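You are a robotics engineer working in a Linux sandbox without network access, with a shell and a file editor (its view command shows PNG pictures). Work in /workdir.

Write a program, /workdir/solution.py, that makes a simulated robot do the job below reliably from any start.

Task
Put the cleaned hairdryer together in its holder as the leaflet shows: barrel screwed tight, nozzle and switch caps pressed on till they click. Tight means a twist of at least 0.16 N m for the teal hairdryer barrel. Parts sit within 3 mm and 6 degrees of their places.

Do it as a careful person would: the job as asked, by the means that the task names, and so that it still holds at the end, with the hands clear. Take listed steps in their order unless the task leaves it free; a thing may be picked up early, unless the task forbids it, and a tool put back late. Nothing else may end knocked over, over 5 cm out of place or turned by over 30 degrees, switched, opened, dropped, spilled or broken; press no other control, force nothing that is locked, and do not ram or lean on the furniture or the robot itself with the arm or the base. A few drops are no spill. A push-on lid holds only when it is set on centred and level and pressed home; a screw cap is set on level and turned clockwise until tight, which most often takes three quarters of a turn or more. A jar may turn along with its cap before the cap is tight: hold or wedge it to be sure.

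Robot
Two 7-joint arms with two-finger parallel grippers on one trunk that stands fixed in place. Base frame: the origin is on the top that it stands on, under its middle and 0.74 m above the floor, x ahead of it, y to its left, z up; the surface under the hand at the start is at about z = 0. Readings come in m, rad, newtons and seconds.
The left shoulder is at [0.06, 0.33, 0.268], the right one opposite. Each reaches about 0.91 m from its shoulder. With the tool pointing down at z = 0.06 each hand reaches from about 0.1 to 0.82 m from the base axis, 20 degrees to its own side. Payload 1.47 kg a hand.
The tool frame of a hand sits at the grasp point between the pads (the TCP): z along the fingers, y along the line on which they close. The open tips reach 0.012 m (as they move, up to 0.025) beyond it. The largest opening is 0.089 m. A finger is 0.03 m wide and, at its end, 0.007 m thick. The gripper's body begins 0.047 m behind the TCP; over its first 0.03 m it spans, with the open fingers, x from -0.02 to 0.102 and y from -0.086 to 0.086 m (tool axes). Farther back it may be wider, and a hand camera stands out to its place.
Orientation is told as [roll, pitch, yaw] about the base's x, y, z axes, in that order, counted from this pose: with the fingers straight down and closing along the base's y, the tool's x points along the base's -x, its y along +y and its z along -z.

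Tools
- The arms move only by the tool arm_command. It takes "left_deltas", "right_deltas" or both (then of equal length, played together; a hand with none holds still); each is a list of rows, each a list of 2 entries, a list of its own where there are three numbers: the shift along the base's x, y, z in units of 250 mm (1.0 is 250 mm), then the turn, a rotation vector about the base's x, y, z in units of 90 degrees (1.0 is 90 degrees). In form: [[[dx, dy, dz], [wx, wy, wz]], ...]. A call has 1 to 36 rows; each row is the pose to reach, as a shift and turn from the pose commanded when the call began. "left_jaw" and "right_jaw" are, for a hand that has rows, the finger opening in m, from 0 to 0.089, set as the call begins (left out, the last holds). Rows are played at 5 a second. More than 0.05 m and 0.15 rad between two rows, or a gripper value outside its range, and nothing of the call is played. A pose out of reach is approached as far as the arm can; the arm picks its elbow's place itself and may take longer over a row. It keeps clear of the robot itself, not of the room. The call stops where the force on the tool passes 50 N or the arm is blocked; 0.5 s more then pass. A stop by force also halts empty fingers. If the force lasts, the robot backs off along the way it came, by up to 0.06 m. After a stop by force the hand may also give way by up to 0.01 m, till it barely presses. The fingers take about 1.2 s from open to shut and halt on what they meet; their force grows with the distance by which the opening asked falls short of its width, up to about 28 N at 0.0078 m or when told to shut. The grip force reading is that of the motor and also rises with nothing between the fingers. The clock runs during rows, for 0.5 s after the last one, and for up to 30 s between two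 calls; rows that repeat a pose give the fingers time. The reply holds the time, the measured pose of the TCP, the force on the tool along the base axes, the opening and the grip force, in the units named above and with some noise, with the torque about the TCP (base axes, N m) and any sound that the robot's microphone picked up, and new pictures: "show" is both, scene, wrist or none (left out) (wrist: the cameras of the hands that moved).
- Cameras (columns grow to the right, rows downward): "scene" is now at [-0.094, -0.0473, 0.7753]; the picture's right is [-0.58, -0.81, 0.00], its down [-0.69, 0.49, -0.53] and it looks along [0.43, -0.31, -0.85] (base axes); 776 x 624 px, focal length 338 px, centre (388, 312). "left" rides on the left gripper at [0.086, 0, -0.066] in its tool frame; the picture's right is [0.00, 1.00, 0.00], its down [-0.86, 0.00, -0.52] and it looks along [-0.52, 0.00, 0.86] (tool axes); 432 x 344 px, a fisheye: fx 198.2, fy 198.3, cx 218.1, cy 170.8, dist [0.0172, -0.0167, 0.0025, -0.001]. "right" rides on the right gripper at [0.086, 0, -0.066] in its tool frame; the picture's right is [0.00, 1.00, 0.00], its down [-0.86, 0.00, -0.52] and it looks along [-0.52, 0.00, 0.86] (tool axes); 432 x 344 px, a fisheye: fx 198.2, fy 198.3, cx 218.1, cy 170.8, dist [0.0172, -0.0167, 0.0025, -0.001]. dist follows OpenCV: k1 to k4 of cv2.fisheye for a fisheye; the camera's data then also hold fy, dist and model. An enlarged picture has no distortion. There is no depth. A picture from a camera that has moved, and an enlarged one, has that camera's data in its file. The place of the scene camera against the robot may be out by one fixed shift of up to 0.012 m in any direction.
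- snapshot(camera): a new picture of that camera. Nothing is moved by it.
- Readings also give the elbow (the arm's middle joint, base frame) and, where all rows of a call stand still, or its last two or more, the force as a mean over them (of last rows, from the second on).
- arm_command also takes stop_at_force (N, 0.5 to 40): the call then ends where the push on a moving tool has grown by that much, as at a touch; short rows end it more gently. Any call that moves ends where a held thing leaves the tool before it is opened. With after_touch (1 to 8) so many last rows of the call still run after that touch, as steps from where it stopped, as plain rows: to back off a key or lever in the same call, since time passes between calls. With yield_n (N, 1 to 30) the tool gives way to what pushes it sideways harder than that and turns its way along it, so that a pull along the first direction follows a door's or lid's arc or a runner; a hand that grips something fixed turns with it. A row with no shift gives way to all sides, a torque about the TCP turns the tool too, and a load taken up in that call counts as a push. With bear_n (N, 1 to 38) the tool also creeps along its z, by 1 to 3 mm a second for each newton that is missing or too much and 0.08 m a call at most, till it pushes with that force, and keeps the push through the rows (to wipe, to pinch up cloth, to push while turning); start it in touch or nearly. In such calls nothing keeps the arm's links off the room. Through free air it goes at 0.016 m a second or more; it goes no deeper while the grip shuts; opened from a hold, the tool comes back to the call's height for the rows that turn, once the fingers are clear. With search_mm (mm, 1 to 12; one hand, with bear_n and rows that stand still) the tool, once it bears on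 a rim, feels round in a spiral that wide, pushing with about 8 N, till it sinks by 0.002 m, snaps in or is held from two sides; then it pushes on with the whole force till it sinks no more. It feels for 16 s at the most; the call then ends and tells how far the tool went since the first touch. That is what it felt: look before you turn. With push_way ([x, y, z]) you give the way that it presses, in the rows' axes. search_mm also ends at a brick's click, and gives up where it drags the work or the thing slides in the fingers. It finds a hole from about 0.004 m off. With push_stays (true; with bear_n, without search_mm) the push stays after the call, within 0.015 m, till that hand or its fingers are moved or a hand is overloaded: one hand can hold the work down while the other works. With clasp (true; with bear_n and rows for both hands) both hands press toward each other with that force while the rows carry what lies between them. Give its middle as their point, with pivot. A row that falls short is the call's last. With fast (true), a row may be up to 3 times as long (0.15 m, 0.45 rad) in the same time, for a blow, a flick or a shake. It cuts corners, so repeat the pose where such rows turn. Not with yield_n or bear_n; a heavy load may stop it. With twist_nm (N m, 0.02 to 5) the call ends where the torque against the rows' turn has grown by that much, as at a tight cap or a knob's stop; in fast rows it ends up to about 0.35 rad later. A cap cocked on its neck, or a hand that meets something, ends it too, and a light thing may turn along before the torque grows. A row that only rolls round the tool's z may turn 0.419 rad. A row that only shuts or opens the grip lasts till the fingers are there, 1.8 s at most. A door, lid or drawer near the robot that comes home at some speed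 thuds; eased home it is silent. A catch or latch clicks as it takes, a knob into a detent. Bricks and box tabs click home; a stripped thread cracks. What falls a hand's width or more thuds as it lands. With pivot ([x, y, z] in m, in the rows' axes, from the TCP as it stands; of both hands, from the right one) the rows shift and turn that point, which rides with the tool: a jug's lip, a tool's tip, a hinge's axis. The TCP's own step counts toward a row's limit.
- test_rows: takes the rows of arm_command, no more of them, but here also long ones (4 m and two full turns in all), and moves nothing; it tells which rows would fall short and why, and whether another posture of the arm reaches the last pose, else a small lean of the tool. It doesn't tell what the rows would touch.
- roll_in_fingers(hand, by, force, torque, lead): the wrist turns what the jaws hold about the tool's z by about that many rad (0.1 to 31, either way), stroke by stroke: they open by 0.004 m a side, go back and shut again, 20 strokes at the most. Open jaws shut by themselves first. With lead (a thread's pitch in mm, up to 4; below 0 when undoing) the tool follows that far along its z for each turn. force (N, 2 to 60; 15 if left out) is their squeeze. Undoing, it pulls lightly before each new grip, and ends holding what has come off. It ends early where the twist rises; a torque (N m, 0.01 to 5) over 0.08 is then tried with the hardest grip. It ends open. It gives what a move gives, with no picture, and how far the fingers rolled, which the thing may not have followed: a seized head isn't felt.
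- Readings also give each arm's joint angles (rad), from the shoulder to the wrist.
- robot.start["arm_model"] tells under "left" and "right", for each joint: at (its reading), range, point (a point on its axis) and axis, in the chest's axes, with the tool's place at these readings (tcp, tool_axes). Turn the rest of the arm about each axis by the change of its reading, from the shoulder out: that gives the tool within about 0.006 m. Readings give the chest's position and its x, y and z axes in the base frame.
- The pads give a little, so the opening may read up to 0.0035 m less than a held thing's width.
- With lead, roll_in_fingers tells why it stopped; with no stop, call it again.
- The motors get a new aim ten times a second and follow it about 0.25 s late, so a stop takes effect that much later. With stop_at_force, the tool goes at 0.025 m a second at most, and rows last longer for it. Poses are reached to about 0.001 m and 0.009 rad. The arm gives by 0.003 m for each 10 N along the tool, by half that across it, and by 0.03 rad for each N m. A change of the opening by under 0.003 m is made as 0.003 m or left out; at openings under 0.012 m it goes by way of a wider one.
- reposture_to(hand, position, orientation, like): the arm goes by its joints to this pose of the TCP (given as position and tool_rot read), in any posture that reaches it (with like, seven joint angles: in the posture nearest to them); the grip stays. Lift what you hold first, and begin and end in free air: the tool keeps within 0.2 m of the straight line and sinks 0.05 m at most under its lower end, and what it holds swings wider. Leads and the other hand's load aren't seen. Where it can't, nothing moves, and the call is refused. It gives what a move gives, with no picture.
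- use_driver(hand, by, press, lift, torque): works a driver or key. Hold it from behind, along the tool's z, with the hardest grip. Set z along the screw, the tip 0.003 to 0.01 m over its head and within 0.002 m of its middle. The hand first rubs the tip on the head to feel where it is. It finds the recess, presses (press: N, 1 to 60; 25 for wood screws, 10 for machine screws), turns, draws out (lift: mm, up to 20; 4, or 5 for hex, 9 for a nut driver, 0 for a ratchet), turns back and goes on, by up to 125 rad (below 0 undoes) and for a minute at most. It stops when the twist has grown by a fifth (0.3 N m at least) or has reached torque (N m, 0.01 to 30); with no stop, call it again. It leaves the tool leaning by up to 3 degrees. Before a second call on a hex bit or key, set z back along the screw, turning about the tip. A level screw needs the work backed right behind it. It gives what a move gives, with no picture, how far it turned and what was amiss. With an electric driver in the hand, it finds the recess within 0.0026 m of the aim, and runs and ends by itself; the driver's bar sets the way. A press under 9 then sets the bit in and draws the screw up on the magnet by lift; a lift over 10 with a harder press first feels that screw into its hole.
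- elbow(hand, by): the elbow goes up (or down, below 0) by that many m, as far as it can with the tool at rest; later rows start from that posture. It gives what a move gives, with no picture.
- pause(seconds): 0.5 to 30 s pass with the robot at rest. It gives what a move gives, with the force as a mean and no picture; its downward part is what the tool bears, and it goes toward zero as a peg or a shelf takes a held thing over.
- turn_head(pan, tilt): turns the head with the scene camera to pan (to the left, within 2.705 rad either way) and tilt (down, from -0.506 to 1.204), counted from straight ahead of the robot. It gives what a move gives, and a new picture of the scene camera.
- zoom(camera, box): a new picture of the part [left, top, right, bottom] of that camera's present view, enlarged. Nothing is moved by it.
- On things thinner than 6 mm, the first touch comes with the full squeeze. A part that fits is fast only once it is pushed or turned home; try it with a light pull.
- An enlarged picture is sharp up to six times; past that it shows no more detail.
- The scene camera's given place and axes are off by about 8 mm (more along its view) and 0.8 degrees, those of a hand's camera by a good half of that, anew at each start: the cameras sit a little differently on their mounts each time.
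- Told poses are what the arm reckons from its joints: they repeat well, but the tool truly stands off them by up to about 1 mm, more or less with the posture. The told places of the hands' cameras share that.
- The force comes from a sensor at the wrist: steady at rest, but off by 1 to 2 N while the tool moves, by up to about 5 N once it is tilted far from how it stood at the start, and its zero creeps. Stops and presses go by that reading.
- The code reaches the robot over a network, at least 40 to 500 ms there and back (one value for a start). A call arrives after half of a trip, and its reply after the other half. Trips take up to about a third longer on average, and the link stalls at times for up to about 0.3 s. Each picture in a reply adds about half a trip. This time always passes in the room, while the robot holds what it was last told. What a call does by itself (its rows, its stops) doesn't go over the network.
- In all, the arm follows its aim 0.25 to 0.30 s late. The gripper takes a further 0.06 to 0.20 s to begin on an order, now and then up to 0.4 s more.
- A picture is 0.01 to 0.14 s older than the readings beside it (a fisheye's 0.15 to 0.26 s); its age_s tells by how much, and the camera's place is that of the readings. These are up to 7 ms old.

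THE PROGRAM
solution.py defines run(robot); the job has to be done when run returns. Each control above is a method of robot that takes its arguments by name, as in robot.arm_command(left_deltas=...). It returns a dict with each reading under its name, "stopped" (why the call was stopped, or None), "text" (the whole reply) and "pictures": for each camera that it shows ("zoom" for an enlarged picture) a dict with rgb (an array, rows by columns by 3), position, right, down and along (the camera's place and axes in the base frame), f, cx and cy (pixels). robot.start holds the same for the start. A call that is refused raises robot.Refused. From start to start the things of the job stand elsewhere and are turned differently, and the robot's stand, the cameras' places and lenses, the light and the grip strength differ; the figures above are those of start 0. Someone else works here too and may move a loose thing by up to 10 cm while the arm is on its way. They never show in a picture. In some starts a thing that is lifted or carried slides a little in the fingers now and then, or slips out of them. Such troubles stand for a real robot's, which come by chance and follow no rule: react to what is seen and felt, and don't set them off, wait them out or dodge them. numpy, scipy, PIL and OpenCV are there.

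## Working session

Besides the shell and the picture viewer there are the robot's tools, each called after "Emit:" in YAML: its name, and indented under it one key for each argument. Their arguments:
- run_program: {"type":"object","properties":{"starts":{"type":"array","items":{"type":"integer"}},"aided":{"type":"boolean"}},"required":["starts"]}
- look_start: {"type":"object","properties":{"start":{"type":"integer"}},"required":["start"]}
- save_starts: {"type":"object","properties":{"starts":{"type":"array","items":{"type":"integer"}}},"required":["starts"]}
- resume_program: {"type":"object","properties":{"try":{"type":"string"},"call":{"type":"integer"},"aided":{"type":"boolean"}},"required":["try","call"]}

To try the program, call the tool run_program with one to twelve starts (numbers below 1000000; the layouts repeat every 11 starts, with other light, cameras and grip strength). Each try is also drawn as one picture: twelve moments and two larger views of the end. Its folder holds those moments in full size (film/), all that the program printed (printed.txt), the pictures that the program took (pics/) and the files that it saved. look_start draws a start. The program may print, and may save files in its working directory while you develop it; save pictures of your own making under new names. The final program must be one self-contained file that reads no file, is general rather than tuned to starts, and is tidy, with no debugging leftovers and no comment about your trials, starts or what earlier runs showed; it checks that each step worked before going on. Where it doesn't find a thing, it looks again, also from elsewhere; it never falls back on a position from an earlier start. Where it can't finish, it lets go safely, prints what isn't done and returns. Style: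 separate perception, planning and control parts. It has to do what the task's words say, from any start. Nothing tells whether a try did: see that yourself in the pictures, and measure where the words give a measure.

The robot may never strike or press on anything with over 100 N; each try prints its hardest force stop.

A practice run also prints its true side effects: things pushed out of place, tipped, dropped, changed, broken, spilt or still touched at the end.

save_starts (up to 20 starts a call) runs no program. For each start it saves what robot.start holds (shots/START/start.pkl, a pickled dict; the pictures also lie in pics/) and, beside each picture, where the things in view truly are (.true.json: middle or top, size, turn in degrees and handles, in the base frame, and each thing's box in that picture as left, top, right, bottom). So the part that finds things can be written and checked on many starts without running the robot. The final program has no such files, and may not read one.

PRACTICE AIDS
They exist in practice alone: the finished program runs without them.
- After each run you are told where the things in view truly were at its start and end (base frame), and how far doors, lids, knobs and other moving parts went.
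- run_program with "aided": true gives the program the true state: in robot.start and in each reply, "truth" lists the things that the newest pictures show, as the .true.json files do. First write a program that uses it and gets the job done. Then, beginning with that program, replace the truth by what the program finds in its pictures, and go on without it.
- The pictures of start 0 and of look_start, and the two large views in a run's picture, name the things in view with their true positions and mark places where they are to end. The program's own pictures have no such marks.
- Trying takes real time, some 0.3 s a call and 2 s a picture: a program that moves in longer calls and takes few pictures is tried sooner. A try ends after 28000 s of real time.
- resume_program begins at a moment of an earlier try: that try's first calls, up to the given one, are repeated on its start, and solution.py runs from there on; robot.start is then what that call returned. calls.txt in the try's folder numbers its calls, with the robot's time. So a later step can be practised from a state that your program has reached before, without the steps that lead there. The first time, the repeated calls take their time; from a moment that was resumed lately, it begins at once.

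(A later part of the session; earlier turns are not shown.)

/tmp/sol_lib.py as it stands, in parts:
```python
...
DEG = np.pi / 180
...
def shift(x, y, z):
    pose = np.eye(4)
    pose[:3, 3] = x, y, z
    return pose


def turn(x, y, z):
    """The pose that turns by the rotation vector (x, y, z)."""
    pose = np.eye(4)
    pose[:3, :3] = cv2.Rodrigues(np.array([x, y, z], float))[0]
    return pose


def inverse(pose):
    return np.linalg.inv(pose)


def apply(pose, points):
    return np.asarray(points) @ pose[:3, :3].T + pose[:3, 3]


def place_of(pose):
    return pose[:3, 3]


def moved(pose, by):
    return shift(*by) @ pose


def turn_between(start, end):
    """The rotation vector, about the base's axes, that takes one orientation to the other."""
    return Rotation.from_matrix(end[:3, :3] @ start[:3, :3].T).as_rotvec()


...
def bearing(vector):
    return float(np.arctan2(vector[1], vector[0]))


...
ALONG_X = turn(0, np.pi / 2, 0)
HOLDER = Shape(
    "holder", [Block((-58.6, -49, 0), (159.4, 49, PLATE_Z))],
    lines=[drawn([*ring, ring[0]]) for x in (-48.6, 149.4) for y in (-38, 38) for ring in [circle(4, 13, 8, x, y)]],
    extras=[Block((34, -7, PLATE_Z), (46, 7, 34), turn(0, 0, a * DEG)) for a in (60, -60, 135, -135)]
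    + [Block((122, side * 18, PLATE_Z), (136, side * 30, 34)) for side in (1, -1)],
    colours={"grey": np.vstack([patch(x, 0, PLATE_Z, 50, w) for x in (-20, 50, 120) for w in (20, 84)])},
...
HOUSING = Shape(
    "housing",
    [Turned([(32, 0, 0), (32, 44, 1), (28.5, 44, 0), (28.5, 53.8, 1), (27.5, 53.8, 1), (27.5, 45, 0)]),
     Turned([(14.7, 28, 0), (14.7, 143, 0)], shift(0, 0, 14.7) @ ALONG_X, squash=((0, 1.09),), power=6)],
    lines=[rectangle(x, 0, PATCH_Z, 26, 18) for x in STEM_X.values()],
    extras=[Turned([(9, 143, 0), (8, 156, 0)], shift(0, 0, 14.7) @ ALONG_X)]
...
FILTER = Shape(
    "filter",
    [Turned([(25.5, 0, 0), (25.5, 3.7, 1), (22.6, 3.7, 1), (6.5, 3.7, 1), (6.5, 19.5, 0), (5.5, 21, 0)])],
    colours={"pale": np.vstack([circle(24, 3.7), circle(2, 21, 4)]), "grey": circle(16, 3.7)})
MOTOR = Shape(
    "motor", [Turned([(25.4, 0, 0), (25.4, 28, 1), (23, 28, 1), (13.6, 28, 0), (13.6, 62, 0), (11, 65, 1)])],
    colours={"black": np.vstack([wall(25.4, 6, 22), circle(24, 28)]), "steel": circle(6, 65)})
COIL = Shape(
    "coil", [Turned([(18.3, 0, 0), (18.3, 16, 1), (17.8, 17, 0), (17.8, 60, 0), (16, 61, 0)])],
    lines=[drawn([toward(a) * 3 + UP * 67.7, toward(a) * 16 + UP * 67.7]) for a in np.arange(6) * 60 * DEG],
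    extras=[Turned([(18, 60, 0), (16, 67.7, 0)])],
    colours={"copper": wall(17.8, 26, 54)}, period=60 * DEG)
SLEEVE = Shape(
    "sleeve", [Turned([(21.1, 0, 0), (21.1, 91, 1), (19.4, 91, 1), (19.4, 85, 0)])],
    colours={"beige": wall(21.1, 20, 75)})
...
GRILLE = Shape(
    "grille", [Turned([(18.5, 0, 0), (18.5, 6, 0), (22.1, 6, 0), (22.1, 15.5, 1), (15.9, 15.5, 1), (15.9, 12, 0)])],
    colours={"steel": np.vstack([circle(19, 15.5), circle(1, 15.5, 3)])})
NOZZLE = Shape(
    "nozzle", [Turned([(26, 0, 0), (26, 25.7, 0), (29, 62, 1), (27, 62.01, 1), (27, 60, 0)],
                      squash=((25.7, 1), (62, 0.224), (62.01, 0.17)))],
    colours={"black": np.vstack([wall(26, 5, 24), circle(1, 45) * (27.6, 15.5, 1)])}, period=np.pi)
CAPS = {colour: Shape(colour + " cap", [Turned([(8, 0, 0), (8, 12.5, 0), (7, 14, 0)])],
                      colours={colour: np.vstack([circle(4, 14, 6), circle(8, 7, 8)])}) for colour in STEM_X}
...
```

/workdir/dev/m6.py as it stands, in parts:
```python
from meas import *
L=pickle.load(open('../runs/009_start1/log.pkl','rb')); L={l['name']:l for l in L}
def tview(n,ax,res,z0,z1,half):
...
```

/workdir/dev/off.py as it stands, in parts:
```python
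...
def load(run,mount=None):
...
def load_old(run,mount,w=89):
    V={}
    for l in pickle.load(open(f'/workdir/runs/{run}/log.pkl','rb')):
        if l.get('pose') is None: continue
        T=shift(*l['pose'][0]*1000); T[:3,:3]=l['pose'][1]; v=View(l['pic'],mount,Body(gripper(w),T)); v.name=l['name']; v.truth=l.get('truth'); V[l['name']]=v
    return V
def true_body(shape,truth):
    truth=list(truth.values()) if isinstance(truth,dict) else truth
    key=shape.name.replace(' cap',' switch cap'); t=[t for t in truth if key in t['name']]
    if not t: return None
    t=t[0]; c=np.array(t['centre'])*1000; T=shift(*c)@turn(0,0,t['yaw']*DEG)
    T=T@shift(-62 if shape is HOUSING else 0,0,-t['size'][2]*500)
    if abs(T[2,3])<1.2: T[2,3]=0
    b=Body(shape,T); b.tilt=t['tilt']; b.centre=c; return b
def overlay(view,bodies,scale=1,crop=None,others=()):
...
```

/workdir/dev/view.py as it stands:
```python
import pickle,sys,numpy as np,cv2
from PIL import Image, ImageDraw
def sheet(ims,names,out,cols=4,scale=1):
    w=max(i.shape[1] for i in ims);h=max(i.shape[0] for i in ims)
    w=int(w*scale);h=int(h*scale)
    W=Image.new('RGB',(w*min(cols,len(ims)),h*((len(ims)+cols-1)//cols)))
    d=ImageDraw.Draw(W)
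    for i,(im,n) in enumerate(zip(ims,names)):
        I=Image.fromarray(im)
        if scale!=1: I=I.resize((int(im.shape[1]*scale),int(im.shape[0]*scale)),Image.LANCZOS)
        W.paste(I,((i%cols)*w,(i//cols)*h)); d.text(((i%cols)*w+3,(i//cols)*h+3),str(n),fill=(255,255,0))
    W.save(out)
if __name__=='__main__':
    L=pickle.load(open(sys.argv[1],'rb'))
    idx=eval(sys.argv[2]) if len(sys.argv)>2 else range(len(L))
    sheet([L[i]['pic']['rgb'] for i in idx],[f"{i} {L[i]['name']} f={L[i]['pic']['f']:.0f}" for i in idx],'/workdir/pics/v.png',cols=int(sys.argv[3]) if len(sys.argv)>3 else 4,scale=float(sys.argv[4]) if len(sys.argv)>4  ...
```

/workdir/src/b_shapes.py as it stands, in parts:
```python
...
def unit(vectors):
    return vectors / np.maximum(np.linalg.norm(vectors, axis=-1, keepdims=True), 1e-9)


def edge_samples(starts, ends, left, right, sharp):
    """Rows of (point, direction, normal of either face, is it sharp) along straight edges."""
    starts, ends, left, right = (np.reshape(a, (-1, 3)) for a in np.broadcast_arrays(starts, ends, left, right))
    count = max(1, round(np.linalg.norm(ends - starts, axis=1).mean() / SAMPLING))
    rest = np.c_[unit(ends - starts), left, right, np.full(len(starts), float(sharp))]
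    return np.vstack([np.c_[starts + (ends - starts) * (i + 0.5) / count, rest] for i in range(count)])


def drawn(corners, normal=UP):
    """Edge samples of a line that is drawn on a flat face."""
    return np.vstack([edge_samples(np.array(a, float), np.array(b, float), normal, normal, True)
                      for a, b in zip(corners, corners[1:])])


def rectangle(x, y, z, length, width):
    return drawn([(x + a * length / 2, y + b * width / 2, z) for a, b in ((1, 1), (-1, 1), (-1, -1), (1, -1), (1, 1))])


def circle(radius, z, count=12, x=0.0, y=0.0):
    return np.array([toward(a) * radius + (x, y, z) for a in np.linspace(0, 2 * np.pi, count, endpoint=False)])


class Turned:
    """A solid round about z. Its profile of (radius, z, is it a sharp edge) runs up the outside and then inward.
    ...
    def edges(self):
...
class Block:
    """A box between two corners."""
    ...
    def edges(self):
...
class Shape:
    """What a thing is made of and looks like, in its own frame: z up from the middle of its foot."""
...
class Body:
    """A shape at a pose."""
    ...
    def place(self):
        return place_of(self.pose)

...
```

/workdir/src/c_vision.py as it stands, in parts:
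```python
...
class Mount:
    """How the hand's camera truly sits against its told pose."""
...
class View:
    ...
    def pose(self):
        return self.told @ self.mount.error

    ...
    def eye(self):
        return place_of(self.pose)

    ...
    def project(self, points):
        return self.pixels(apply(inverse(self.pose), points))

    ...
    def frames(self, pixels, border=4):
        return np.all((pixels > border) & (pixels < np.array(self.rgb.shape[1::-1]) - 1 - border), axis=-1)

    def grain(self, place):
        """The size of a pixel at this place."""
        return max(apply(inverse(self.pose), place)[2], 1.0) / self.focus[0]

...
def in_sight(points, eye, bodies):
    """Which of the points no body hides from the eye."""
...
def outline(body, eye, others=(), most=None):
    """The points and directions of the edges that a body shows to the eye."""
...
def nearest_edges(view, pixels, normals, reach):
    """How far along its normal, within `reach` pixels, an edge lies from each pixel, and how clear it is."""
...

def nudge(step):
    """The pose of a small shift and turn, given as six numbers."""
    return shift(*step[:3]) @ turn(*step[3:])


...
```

View /workdir/pics/v.png

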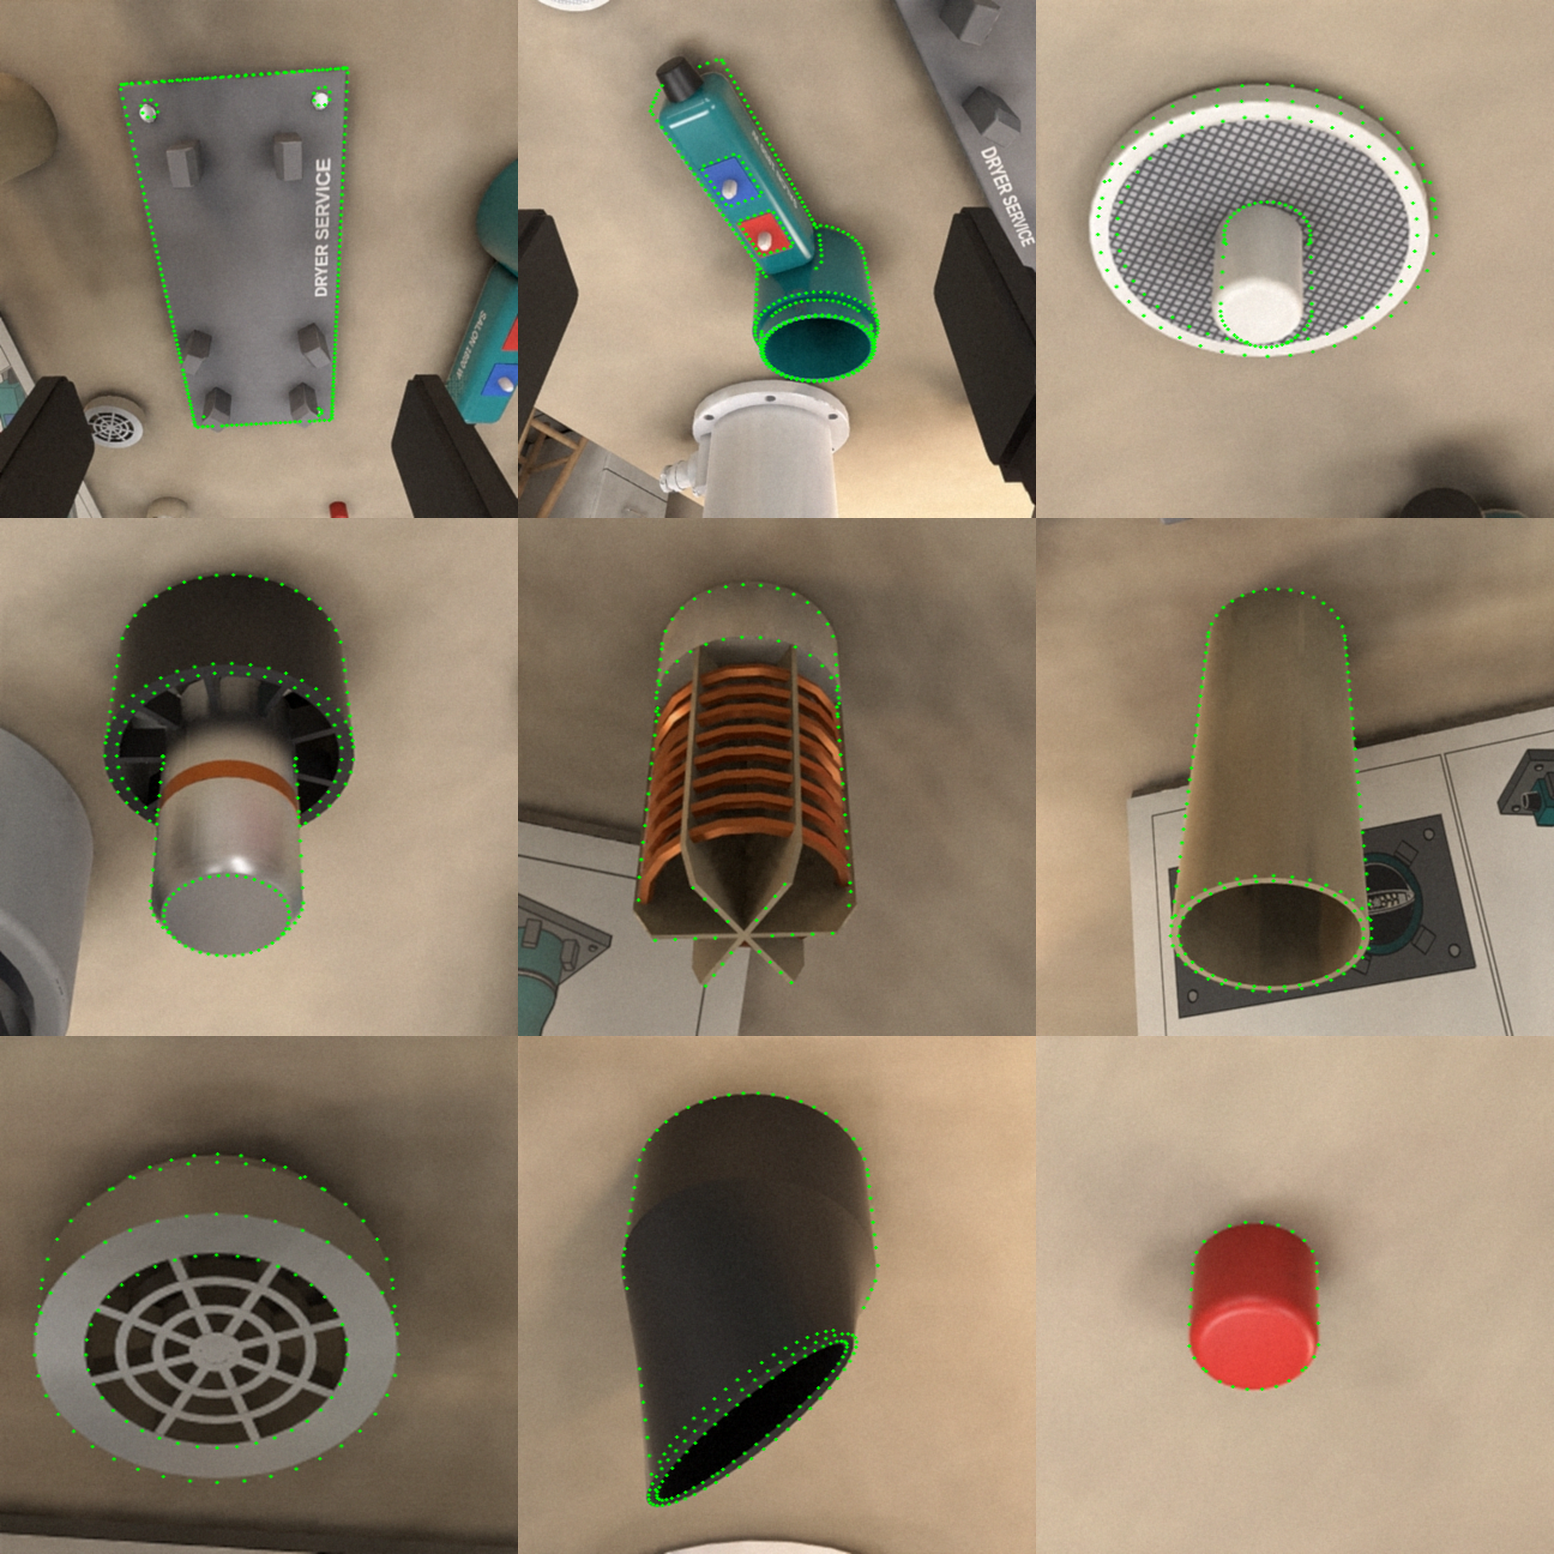

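```bash
cd /workdir/src; python3 - <<'EOF'
s=open('c_vision.py').read()
i=s.index('def nudge(step):')
s=s[:i]+'''class Fit:
    """A body that is to be laid over pictures, and how far it may shift along and turn about the axes of `about`."""

    def __init__(self, body, slack, about=None):
        self.body, self.slack, self.first = body, np.array(slack, float), body.pose
        self.about = shift(*body.place) if about is None else about

    def set(self, step):
        self.body.pose = self.about @ nudge(step) @ inverse(self.about) @ self.first


def nudge(step):
    """The pose of a small shift and turn, given as six numbers."""
    return shift(*step[:3]) @ turn(*step[3:])


def edge_misses(fit, view, others, span):
    """How far the body's edges miss the picture's, and how that changes as the body or the camera moves."""
    points, ways = outline(fit.body, view.eye, others)
    pixels = view.project(points)
    keep = view.frames(pixels)
    points, ways, pixels = points[keep], ways[keep], pixels[keep]
    if len(points) < 5:
        return None
    normals = unit((view.project(points + 0.1 * ways) - pixels)[:, ::-1] * (-1, 1))
    window = max(2.0, span / view.grain(fit.body.middle))
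    miss, weight = nearest_edges(view, pixels, normals, window)
    seen = apply(inverse(view.pose), points)
    pull = np.stack([((view.pixels(seen + 0.1 * axis) - pixels) * normals).sum(1) * 10 for axis in np.eye(3)], axis=1)
    own = pull @ view.pose[:3, :3].T @ fit.about[:3, :3]
    return (miss, weight, np.full(len(miss), window / 3),
            np.c_[own, np.cross(apply(inverse(fit.about), points), own)], -np.c_[pull, np.cross(seen, pull)])


def align(fits, views, others=(), reach=3.0, calibrate=False):
    """Moves the bodies till their edges lie on those in the views; tells for each what share of them then does.

    `reach` is how far off an edge may be at first. With `calibrate`, the camera's mount is fitted as well.
    """
    mount, first_error = views[0].mount, views[0].mount.error
    slack = np.concatenate([fit.slack for fit in fits] + [np.repeat([6, 0.015], 3) * calibrate])
    state, shares = np.zeros(len(slack)), np.zeros(len(fits))
    for span in np.geomspace(reach, 0.5, 7):
        blocks = []
        for index, fit in enumerate(fits):
            around = [*others, *(other.body for other in fits if other is not fit)]
            for view in views:
                found = view.shows(fit.body) and edge_misses(fit, view, [view.hand, *around], span)
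                if found:
                    slope = np.zeros((len(found[0]), len(slack)))
                    slope[:, 6 * index:6 * index + 6], slope[:, -6:] = found[3:]
                    blocks.append((*found[:3], slope * slack, np.full(len(slope), index)))
        if not blocks:
            return np.zeros(len(fits))
        miss, weight, tolerance, slope, owner = (np.concatenate(column) for column in zip(*blocks))
        step = np.zeros(len(slack))
        for _ in range(6):
            trust = weight / (tolerance ** 2 + (miss - slope @ step) ** 2) / 10
            step = np.linalg.solve(slope.T * trust @ slope + np.eye(len(slack)), slope.T @ (trust * miss) - state)
        state += step
        for fit, values in zip(fits, (state * slack).reshape(-1, 6)):
            fit.set(values)
        mount.error = first_error @ nudge((state * slack)[-6:])
        agreeing = weight * (np.abs(miss - slope @ step) < 2 * tolerance)
        shares = np.bincount(owner, agreeing, len(fits)) / np.maximum(np.bincount(owner, minlength=len(fits)), 1)
    return shares


'''
s=s.replace('''    def grain(self, place):''','''    def shows(self, body):
        """Whether some of the body may lie within the picture."""
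        return bool(self.frames(self.project(body.middle), -body.shape.radius / self.grain(body.middle)))

    def grain(self, place):''')
open('c_vision.py','w').write(s)
EOF
cd ../dev; cat > dims.py <<'EOF'
from off import *
def dimfit(make,P,sets,spans=(2,1.5,1,0.7,0.5,0.5),slack=(5,5,0,0,0,0.1),others=()):
    # sets: list of [pose, views]; fits the dimensions P
    P=dict(P); keys=list(P)
    for span in spans:
        S=make(**P); D=[(make(**{**P,k:P[k]+1e-3}).edges[:,:3]-S.edges[:,:3])*1e3 for k in keys]
        rows=[]
        for si,st in enumerate(sets):
            B=Body(S,st[0]); f=Fit(B,slack)
            for v in st[1]:
                E=S.edges; sight=apply(inverse(B.pose),v.eye)-E[:,:3]; l,r=(E[:,6:9]*sight).sum(1)>0,(E[:,9:12]*sight).sum(1)>0
                idx=np.flatnonzero((l!=r)|(l&(E[:,12]>0))); p=apply(B.pose,E[idx,:3]); ok=in_sight(p,v.eye,[B,v.hand,*others])&v.frames(v.project(p)); idx=idx[ok]
                o=edge_misses(f,v,[v.hand,*others],span)
                if not o: continue
                J=np.zeros((len(idx),6*len(sets))); J[:,6*si:6*si+6]=o[3]*f.slack
                rows.append((o[0],o[1],o[2],np.c_[np.array([((d[idx]@B.pose[:3,:3].T)*o[3][:,:3]).sum(1) for d in D]).T*2,J]))
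        m,w,t,J=(np.concatenate(c) for c in zip(*rows)); x=np.zeros(J.shape[1])
        for _ in range(6):
            tr=w/(t**2+(m-J@x)**2)/10; Hs=J.T*tr@J+np.eye(len(x)); x=np.linalg.solve(Hs,J.T@(tr*m))
        for k,d in zip(keys,x): P[k]+=2*d
        for si,st in enumerate(sets):
            f=Fit(Body(S,st[0]),slack); f.set(x[len(keys)+6*si:][:6]*f.slack); st[0]=f.body.pose
    sd=2*np.sqrt(np.diag(np.linalg.inv(Hs)))
    print(S.name,' '.join(f'{k}={P[k]:.2f}({e:.1f})' for k,e in zip(keys,sd)),'share %.2f'%np.mean(w*(np.abs(m-J@x)<2*t)))
    return make(**P)
EOF
cat > t1.py <<'EOF'
from dims import *
M=Mount(); V=load_old('008_start1',M); truth={t['name']:t for v in V.values() for t in v.truth or []}
zs=lambda key:[v for n,v in V.items() if n.startswith(key) and n[-1]!='w']
H=Body(HOLDER,shift(336,-92,0)@turn(0,0,-89*DEG)); align([Fit(H,[10,10,0,0,0,0.1])],zs('holder'),reach=9,calibrate=True)
K=((HOUSING,'housing'),(FILTER,'filter'),(MOTOR,'motor'),(COIL,'coil'),(SLEEVE,'sleeve'),(GRILLE,'grille'),(NOZZLE,'nozzle'),(CAPS['red'],'cap'))
B={k:true_body(S,truth) for S,k in K}; P0={k:b.place.copy() for k,b in B.items()}; B['holder']=H
t=time.time(); q=align([Fit(b,[5,5,0,0,0,0.1 if b.shape.period else 0]) for b in B.values()],zs(''),calibrate=True)
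print(q,time.time()-t,H.place,bearing(H.pose[:,0])/DEG,place_of(M.error),turn_between(np.eye(4),M.error)*1000)
pickle.dump((M.error,{k:b.pose for k,b in B.items()}),open('M1.pkl','wb'))
for S,key in K:
    out=[]
    for v in zs(key):
        b=Body(S,moved(B[key].pose,[1,-1,0])); q=align([Fit(b,[5,5,0,0,0,0.1 if S.period else 0])],[v])[0]; out.append('%.1f,%.1f(%.2f)'%(*((b.place-B[key].place)@v.hand.pose[:3,:3])[:2],q))
    print(key,(B[key].place-P0[key])[:2],'   ',' '.join(out))
def holder(a,b,w,t,sx,sy,sr,sz): return Shape('holder',[Block((a,-w,0),(b,w,t))],lines=[drawn([*ring,ring[0]]) for x in (50.4-sx,50.4+sx) for y in (-sy,sy) for ring in [circle(sr,sz,8,x,y)]],extras=HOLDER.extras)
dimfit(holder,dict(a=-58.6,b=159.4,w=49,t=12,sx=99,sy=38,sr=4,sz=13),[[H.pose,zs('holder')]],slack=(0,5,0,0,0,0.1))
def housing(R,z0,ro,zt,ri,hh,hz,hs,pw,he,hr,p1,p2,pz,pl,pd): return Shape('housing',[Turned([(R,0,0),(R,z0,1),(ro,z0,0),(ro,zt,1),(ri,zt,1),(ri,45,0)]),Turned([(hh,28,0),(hh,139,0),(hr,he,0)],shift(0,0,hz)@ALONG_X,squash=((0,hs/hh),),power=pw)],lines=[rectangle(x,0,pz,pl,pd) for x in (p1,p2)],extras=HOUSING.extras)
S=dimfit(housing,dict(R=32,z0=44,ro=28.5,zt=53.8,ri=27.5,hh=14,hz=15.5,hs=16,pw=5,he=143,hr=11,p1=62.2,p2=98.2,pz=29.7,pl=26,pd=18),st:=[[B['housing'].pose,zs('housing')]],spans=(3,2,2,1.5,1,0.7,0.5,0.5))
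sheet([overlay(v,[Body(S,st[0][0])],1.3) for v in zs('housing')[:6]],['']*6,'../pics/v.png',cols=3)
EOF
python3 t1.py
```

```text
[0.69 0.78 0.68 0.66 0.88 0.73 0.8  0.72 0.69] 13.217806816101074 [334.24 -89.74   0.  ] -90.0228865562258 [ 5.16 -1.26  2.15] [1.1  2.71 4.43]
housing [0.31 1.63]     0.9,-0.3(0.67) 0.7,0.6(0.67) 0.2,-0.0(0.69) 0.4,0.3(0.77) 0.4,-0.6(0.69) 0.0,-1.0(0.53) 0.6,-0.4(0.73)
filter [ 0.05 -0.09]     -0.3,-0.1(0.99) -0.4,0.1(0.82) -0.2,0.0(0.97) -0.1,0.0(0.93) -0.2,0.1(0.98) -0.3,-0.7(0.89)
motor [-1.54  0.18]     -0.1,-0.0(0.67)
coil [-0.34  0.13]     0.1,-0.2(0.76) 0.2,0.0(0.74) 0.4,0.3(0.61) -0.3,0.3(0.80) -0.2,-0.0(0.81) 1.2,0.3(0.84)
sleeve [-0.42 -0.22]     0.0,0.0(0.90) 1.4,1.0(0.45) -0.2,0.0(0.89) -0.1,0.0(0.94) 0.3,-0.0(0.92)
grille [-0.29  0.31]     -0.3,-0.1(0.81) 1.2,-0.3(0.91) -0.5,0.5(0.87) 0.1,-0.1(0.92) 0.3,-0.3(0.92)
nozzle [0.15 0.28]     0.0,-0.1(0.85) -0.2,0.0(0.89) 0.3,0.1(0.82) -0.3,-0.1(0.81) 0.2,0.1(0.88) -0.3,-0.0(0.86)
cap [0.12 0.12]     0.0,-0.3(1.00) 0.0,0.2(1.00) -0.1,-0.4(1.00) 0.3,0.0(1.00) 0.3,-0.8(1.00) 0.2,-0.1(1.00) 0.9,0.1(1.00) 0.0,0.3(1.00)
holder a=-59.17(0.2) b=160.09(0.2) w=49.81(0.1) t=10.76(0.1) sx=98.34(0.2) sy=38.42(0.2) sr=3.84(0.1) sz=12.93(0.3) share 0.85
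housing R=32.96(0.1) z0=43.48(0.2) ro=29.16(0.1) zt=53.42(0.1) ri=27.07(0.1) hh=14.09(0.6) hz=13.90(0.3) hs=15.62(0.1) pw=5.53(0.8) he=142.06(0.3) hr=10.27(0.7) p1=62.38(0.2) p2=98.38(0.2) pz=29.66(0.2) pl=26.32(0.3) pd=18.60(0.2) share 0.89
```

View /workdir/pics/v.png

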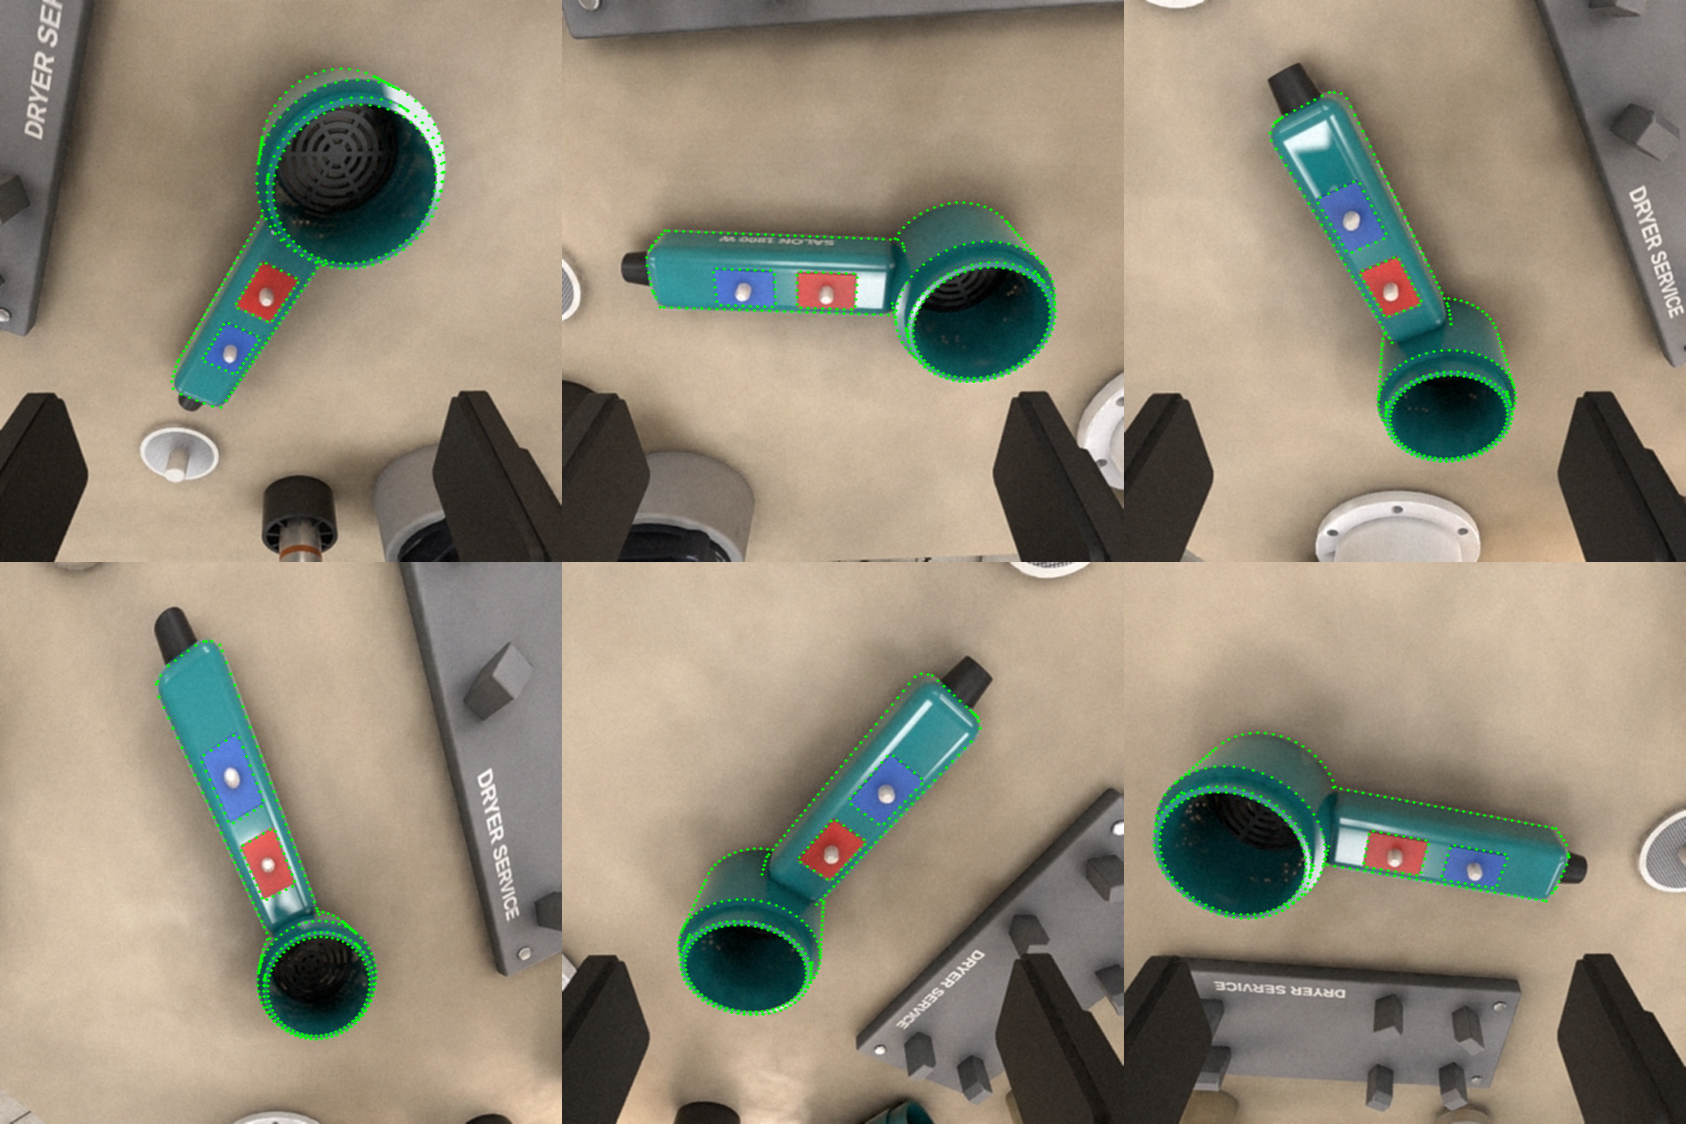

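```bash
cd /workdir/dev; cat > t2.py <<'EOF'
from dims import *
import sol_lib
M=Mount(); M.error,PO=pickle.load(open('M1.pkl','rb'))
for mode in ('log','lin'):
    V=load_old('008_start1',M); zs=lambda key:[v for n,v in V.items() if n.startswith(key) and n[-1]!='w']
    if mode=='lin':
        for v in V.values(): v.tones=cv2.GaussianBlur(v.rgb.astype(np.float32)/150,(0,0),0.8)
    print(mode)
    dimfit(lambda r,h,rt,z1:Shape('cap',[Turned([(r,0,0),(r,z1,0),(rt,h,0)])]),dict(r=8,h=14,rt=7,z1=12.5),[[PO['cap'],zs('cap')]],slack=(5,5,0,0,0,0))
    dimfit(lambda r,h,ri:Shape('sleeve',[Turned([(r,0,0),(r,h,1),(ri,h,1),(ri,85,0)])]),dict(r=21.1,h=91,ri=19.4),[[PO['sleeve'],zs('sleeve')]],slack=(5,5,0,0,0,0))
    dimfit(lambda r,h,ri,rk,zk:Shape('filter',[Turned([(r,0,0),(r,h,1),(ri,h,1),(rk,h,1),(rk,zk-1.5,0),(rk-1,zk,0)])]),dict(r=25.5,h=3.7,ri=22.6,rk=6.5,zk=21),[[PO['filter'],zs('filter')]],slack=(5,5,0,0,0,0))
    dimfit(lambda r,z0,h,ri:Shape('grille',[Turned([(15,0,0),(15,z0,0),(r,z0,0),(r,h,1),(ri,h,1),(ri,12,0)])]),dict(r=22.1,z0=6,h=15.5,ri=15.9),[[PO['grille'],zs('grille')]],slack=(5,5,0,0,0,0))
    def holder(a,b,w,t,sx,sy,sr,sz): return Shape('holder',[Block((a,-w,0),(b,w,t))],lines=[drawn([*ring,ring[0]]) for x in (50.4-sx,50.4+sx) for y in (-sy,sy) for ring in [circle(sr,sz,8,x,y)]],extras=HOLDER.extras)
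    dimfit(holder,dict(a=-58.6,b=159.4,w=49,t=12,sx=99,sy=38,sr=4,sz=13),[[PO['holder'],zs('holder')]],slack=(0,5,0,0,0,0.1))
    def housing(R,z0,ro,zt,ri,hh,hz,hs,pw,he,hr,p1,p2,pz,pl,pd): return Shape('housing',[Turned([(R,0,0),(R,z0,1),(ro,z0,0),(ro,zt,1),(ri,zt,1),(ri,45,0)]),Turned([(hh,28,0),(hh,139,0),(hr,he,0)],shift(0,0,hz)@ALONG_X,squash=((0,hs/hh),),power=pw)],lines=[rectangle(x,0,pz,pl,pd) for x in (p1,p2)],extras=HOUSING.extras)
    S=dimfit(housing,dict(R=32,z0=44,ro=28.5,zt=53.8,ri=27.5,hh=14,hz=14,hs=16,pw=5,he=143,hr=11,p1=62.2,p2=98.2,pz=29.7,pl=26,pd=18),st:=[[PO['housing'],zs('housing')]])
v=zs('housing')[0]; a=overlay(v,[Body(S,st[0][0])],4); u=(v.project(st[0][0][:3,3]+[0,0,40])*4).astype(int)
v2=zs('holder')[0]; b=overlay(v2,[Body(HOLDER,PO['holder'])],4)
sheet([a[u[1]-400:u[1]+400,u[0]-400:u[0]+400],b[150:950,380:1180]],['',''],'../pics/v.png',cols=2)
EOF
python3 t2.py
```

```text
log
cap r=7.95(0.1) h=13.61(1.4) rt=6.70(1.4) z1=12.13(0.2) share 0.74
sleeve r=21.05(0.0) h=90.96(0.1) ri=19.29(0.0) share 0.93
filter r=25.49(0.0) h=4.46(0.1) ri=22.54(0.0) rk=6.52(0.0) zk=20.84(0.2) share 0.89
grille r=22.10(0.1) z0=6.26(0.3) h=15.38(0.1) ri=15.94(0.1) share 0.61
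holder a=-59.17(0.2) b=160.09(0.2) w=49.81(0.1) t=10.76(0.1) sx=98.34(0.2) sy=38.42(0.2) sr=3.84(0.1) sz=12.93(0.3) share 0.85
housing R=32.96(0.1) z0=43.48(0.2) ro=29.16(0.1) zt=53.43(0.1) ri=27.07(0.1) hh=14.09(0.6) hz=13.90(0.3) hs=15.62(0.1) pw=5.53(0.8) he=142.05(0.3) hr=10.29(0.7) p1=62.38(0.2) p2=98.39(0.2) pz=29.66(0.2) pl=26.32(0.3) pd=18.59(0.2) share 0.89
lin
cap r=8.02(0.1) h=13.66(1.4) rt=6.75(1.3) z1=12.10(0.2) share 0.74
sleeve r=21.05(0.0) h=90.95(0.1) ri=19.32(0.0) share 0.94
filter r=25.47(0.0) h=4.46(0.1) ri=22.56(0.0) rk=6.50(0.0) zk=20.82(0.2) share 0.90
grille r=22.09(0.1) z0=6.33(0.3) h=15.39(0.1) ri=15.97(0.1) share 0.62
holder a=-59.10(0.2) b=160.10(0.2) w=49.78(0.1) t=10.84(0.1) sx=98.36(0.2) sy=38.48(0.2) sr=3.82(0.1) sz=12.97(0.3) share 0.85
housing R=33.01(0.1) z0=43.46(0.2) ro=29.14(0.1) zt=53.43(0.1) ri=27.14(0.1) hh=13.86(0.6) hz=14.12(0.3) hs=15.72(0.1) pw=5.51(0.8) he=141.96(0.3) hr=10.21(0.7) p1=62.48(0.2) p2=98.33(0.2) pz=30.21(0.2) pl=25.90(0.3) pd=17.86(0.2) share 0.91
```

View /workdir/pics/v.png

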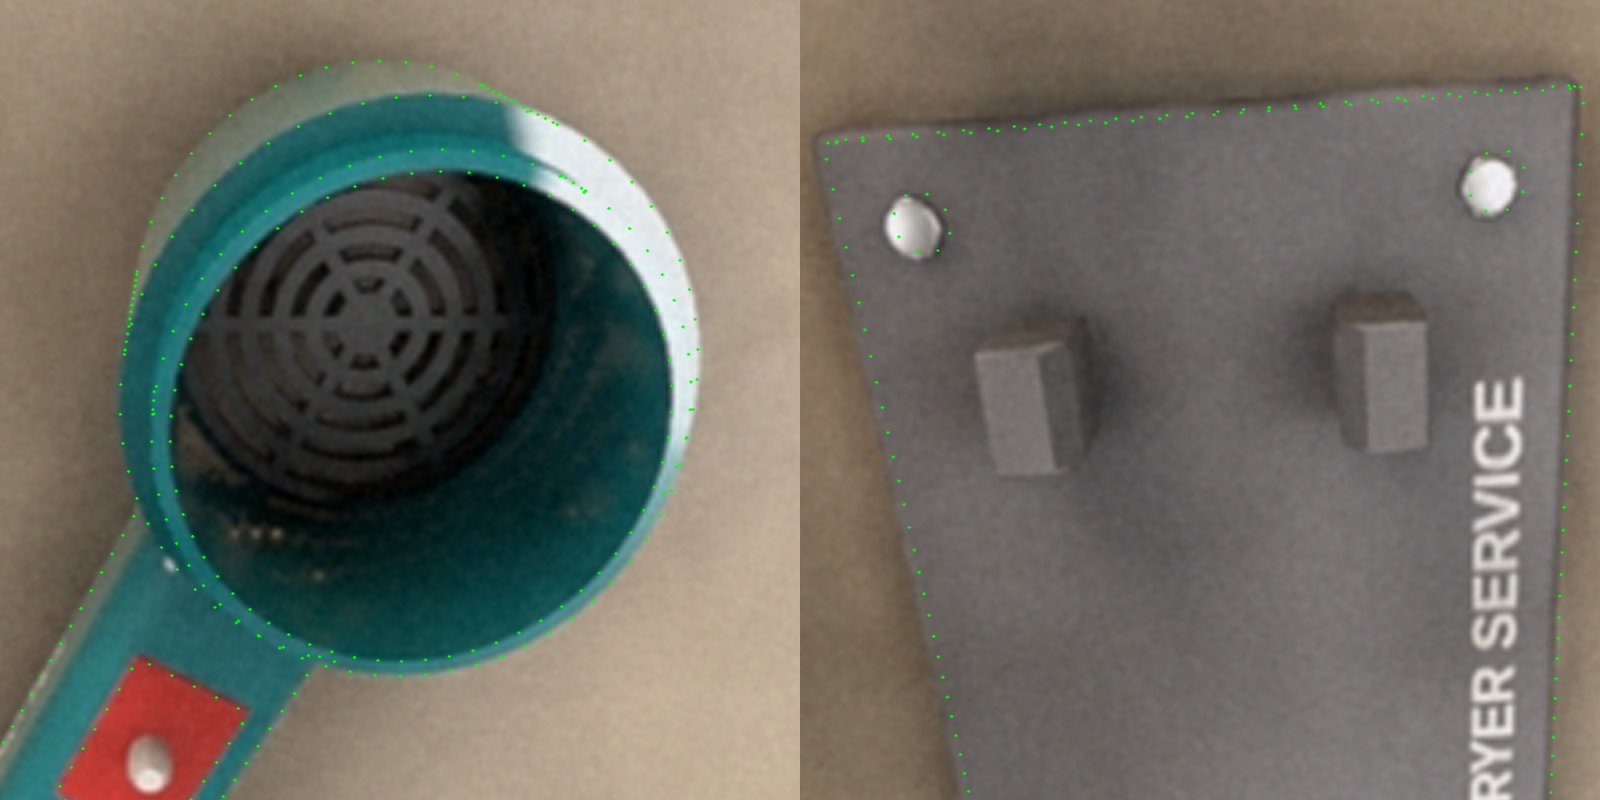

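```bash
cd /workdir/dev; cat > t3.py <<'EOF'
from dims import *
M=Mount(); M.error,PO=pickle.load(open('M1.pkl','rb'))
V=load_old('008_start1',M); V9=load_old('009_start1',M); print(list(V9)); zs=lambda key,V=V:[v for n,v in V.items() if n.startswith(key) and n[-1]!='w']
class Post:
    def __init__(s,at,ri,ro,w,zt,zc,c):
        P=[(ro,12),(ro,zt),(ri+c,zt),(ri,zc),(ri,12)]; rows=[]; N=[unit(np.array([b[1]-a[1],0,a[0]-b[0]],float)) for a,b in zip(P,P[1:])]
        for i,(a,b) in enumerate(zip(P,P[1:])):
            for sg in (1,-1): rows.append(edge_samples(np.array([a[0],sg*w,a[1]]),np.array([b[0],sg*w,b[1]]),N[i],np.array([0,sg,0.]),True))
        for i,a in enumerate(P): rows.append(edge_samples(np.array([a[0],-w,a[1]]),np.array([a[0],w,a[1]]),N[max(i-1,0)],N[min(i,3)],True))
        E=np.vstack(rows); s.E=np.c_[apply(at,E[:,:3]),E[:,3:6]@at[:3,:3].T,E[:,6:9]@at[:3,:3].T,E[:,9:12]@at[:3,:3].T,E[:,12]]; s.B=Block((ri,-w,12),(ro,w,zc),at)
    def edges(s): return s.E
    def contains(s,p,sl): return s.B.contains(p,sl)
def holder(cx,ri,ro,w,zt,zc,c,a1,a2,hx,hi,ho,hw):
    return Shape('holder',[Block((-59.1,-49.8,0),(160.1,49.8,10.8))]+[Post(shift(cx,0,0)@turn(0,0,a*DEG),ri,ro,w,zt,zc,c) for a in (a1,-a1,a2,-a2)]+[Post(shift(hx,0,0)@turn(0,0,a*DEG),hi,ho,hw,zt,zc,c) for a in (90,-90)],
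      lines=[drawn([*ring,ring[0]]) for x in (-48,149) for y in (-38.5,38.5) for ring in [circle(3.8,13,8,x,y)]])
vs=zs('holder')+zs('cup',V9)+zs('end',V9)
S=dimfit(holder,dict(cx=0,ri=34,ro=45,w=6.5,zt=34,zc=28,c=4,a1=60,a2=135,hx=129,hi=18,ho=29,hw=7),st:=[[PO['holder'],vs]],spans=(3,3,2,2,1.5,1,1,0.7,0.5,0.5))
print(st[0][0][:3,3],bearing(st[0][0][:,0])/DEG)
ims=[overlay(v,[Body(S,st[0][0])],1.3) for v in (zs('cup',V9)[0],zs('cup',V9)[2],zs('end',V9)[1])]
dimfit(lambda r,z0,a,b,h,ai,bi:Shape('nozzle',[Turned([(r,0,0),(r,z0,0),(a,h,1),(ai,h+.01,1),(ai,60,0)],squash=((z0,1),(h,b/a),(h+.01,bi/ai)))]),dict(r=26,z0=25.7,a=29,b=6.5,h=62,ai=27,bi=4.6),[[PO['nozzle'],zs('nozzle')]])
sheet(ims,['']*3,'../pics/v.png',cols=3)
EOF
python3 t3.py
```

```text
['front0.089_75', 'front0.089_150', 'ffront0.089', 'front0.045_75', 'front0.045_150', 'ffront0.045', 'front0.013_75', 'front0.013_150', 'ffront0.013', 'side0.013_75', 'side0.013_150', 'fside0.013', 'cup0a', 'cup0', 'end0', 'cup1a', 'cup1', 'end1', 'cup2a', 'cup2', 'end2', 'cup3a', 'cup3', 'end3', 'cup4a', 'cup4', 'end4']
holder cx=0.32(0.1) ri=34.15(0.0) ro=45.93(0.0) w=6.78(0.0) zt=35.32(0.1) zc=30.18(0.1) c=3.11(0.1) a1=59.99(0.1) a2=134.81(0.1) hx=128.48(0.1) hi=16.98(0.1) ho=28.01(0.1) hw=7.61(0.1) share 0.82
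[334.67 -89.69   0.  ] -90.01129170992549
nozzle r=25.93(0.0) z0=25.88(0.3) a=28.93(0.1) b=6.47(0.1) h=62.11(0.0) ai=26.92(0.1) bi=4.56(0.1) share 0.82
```

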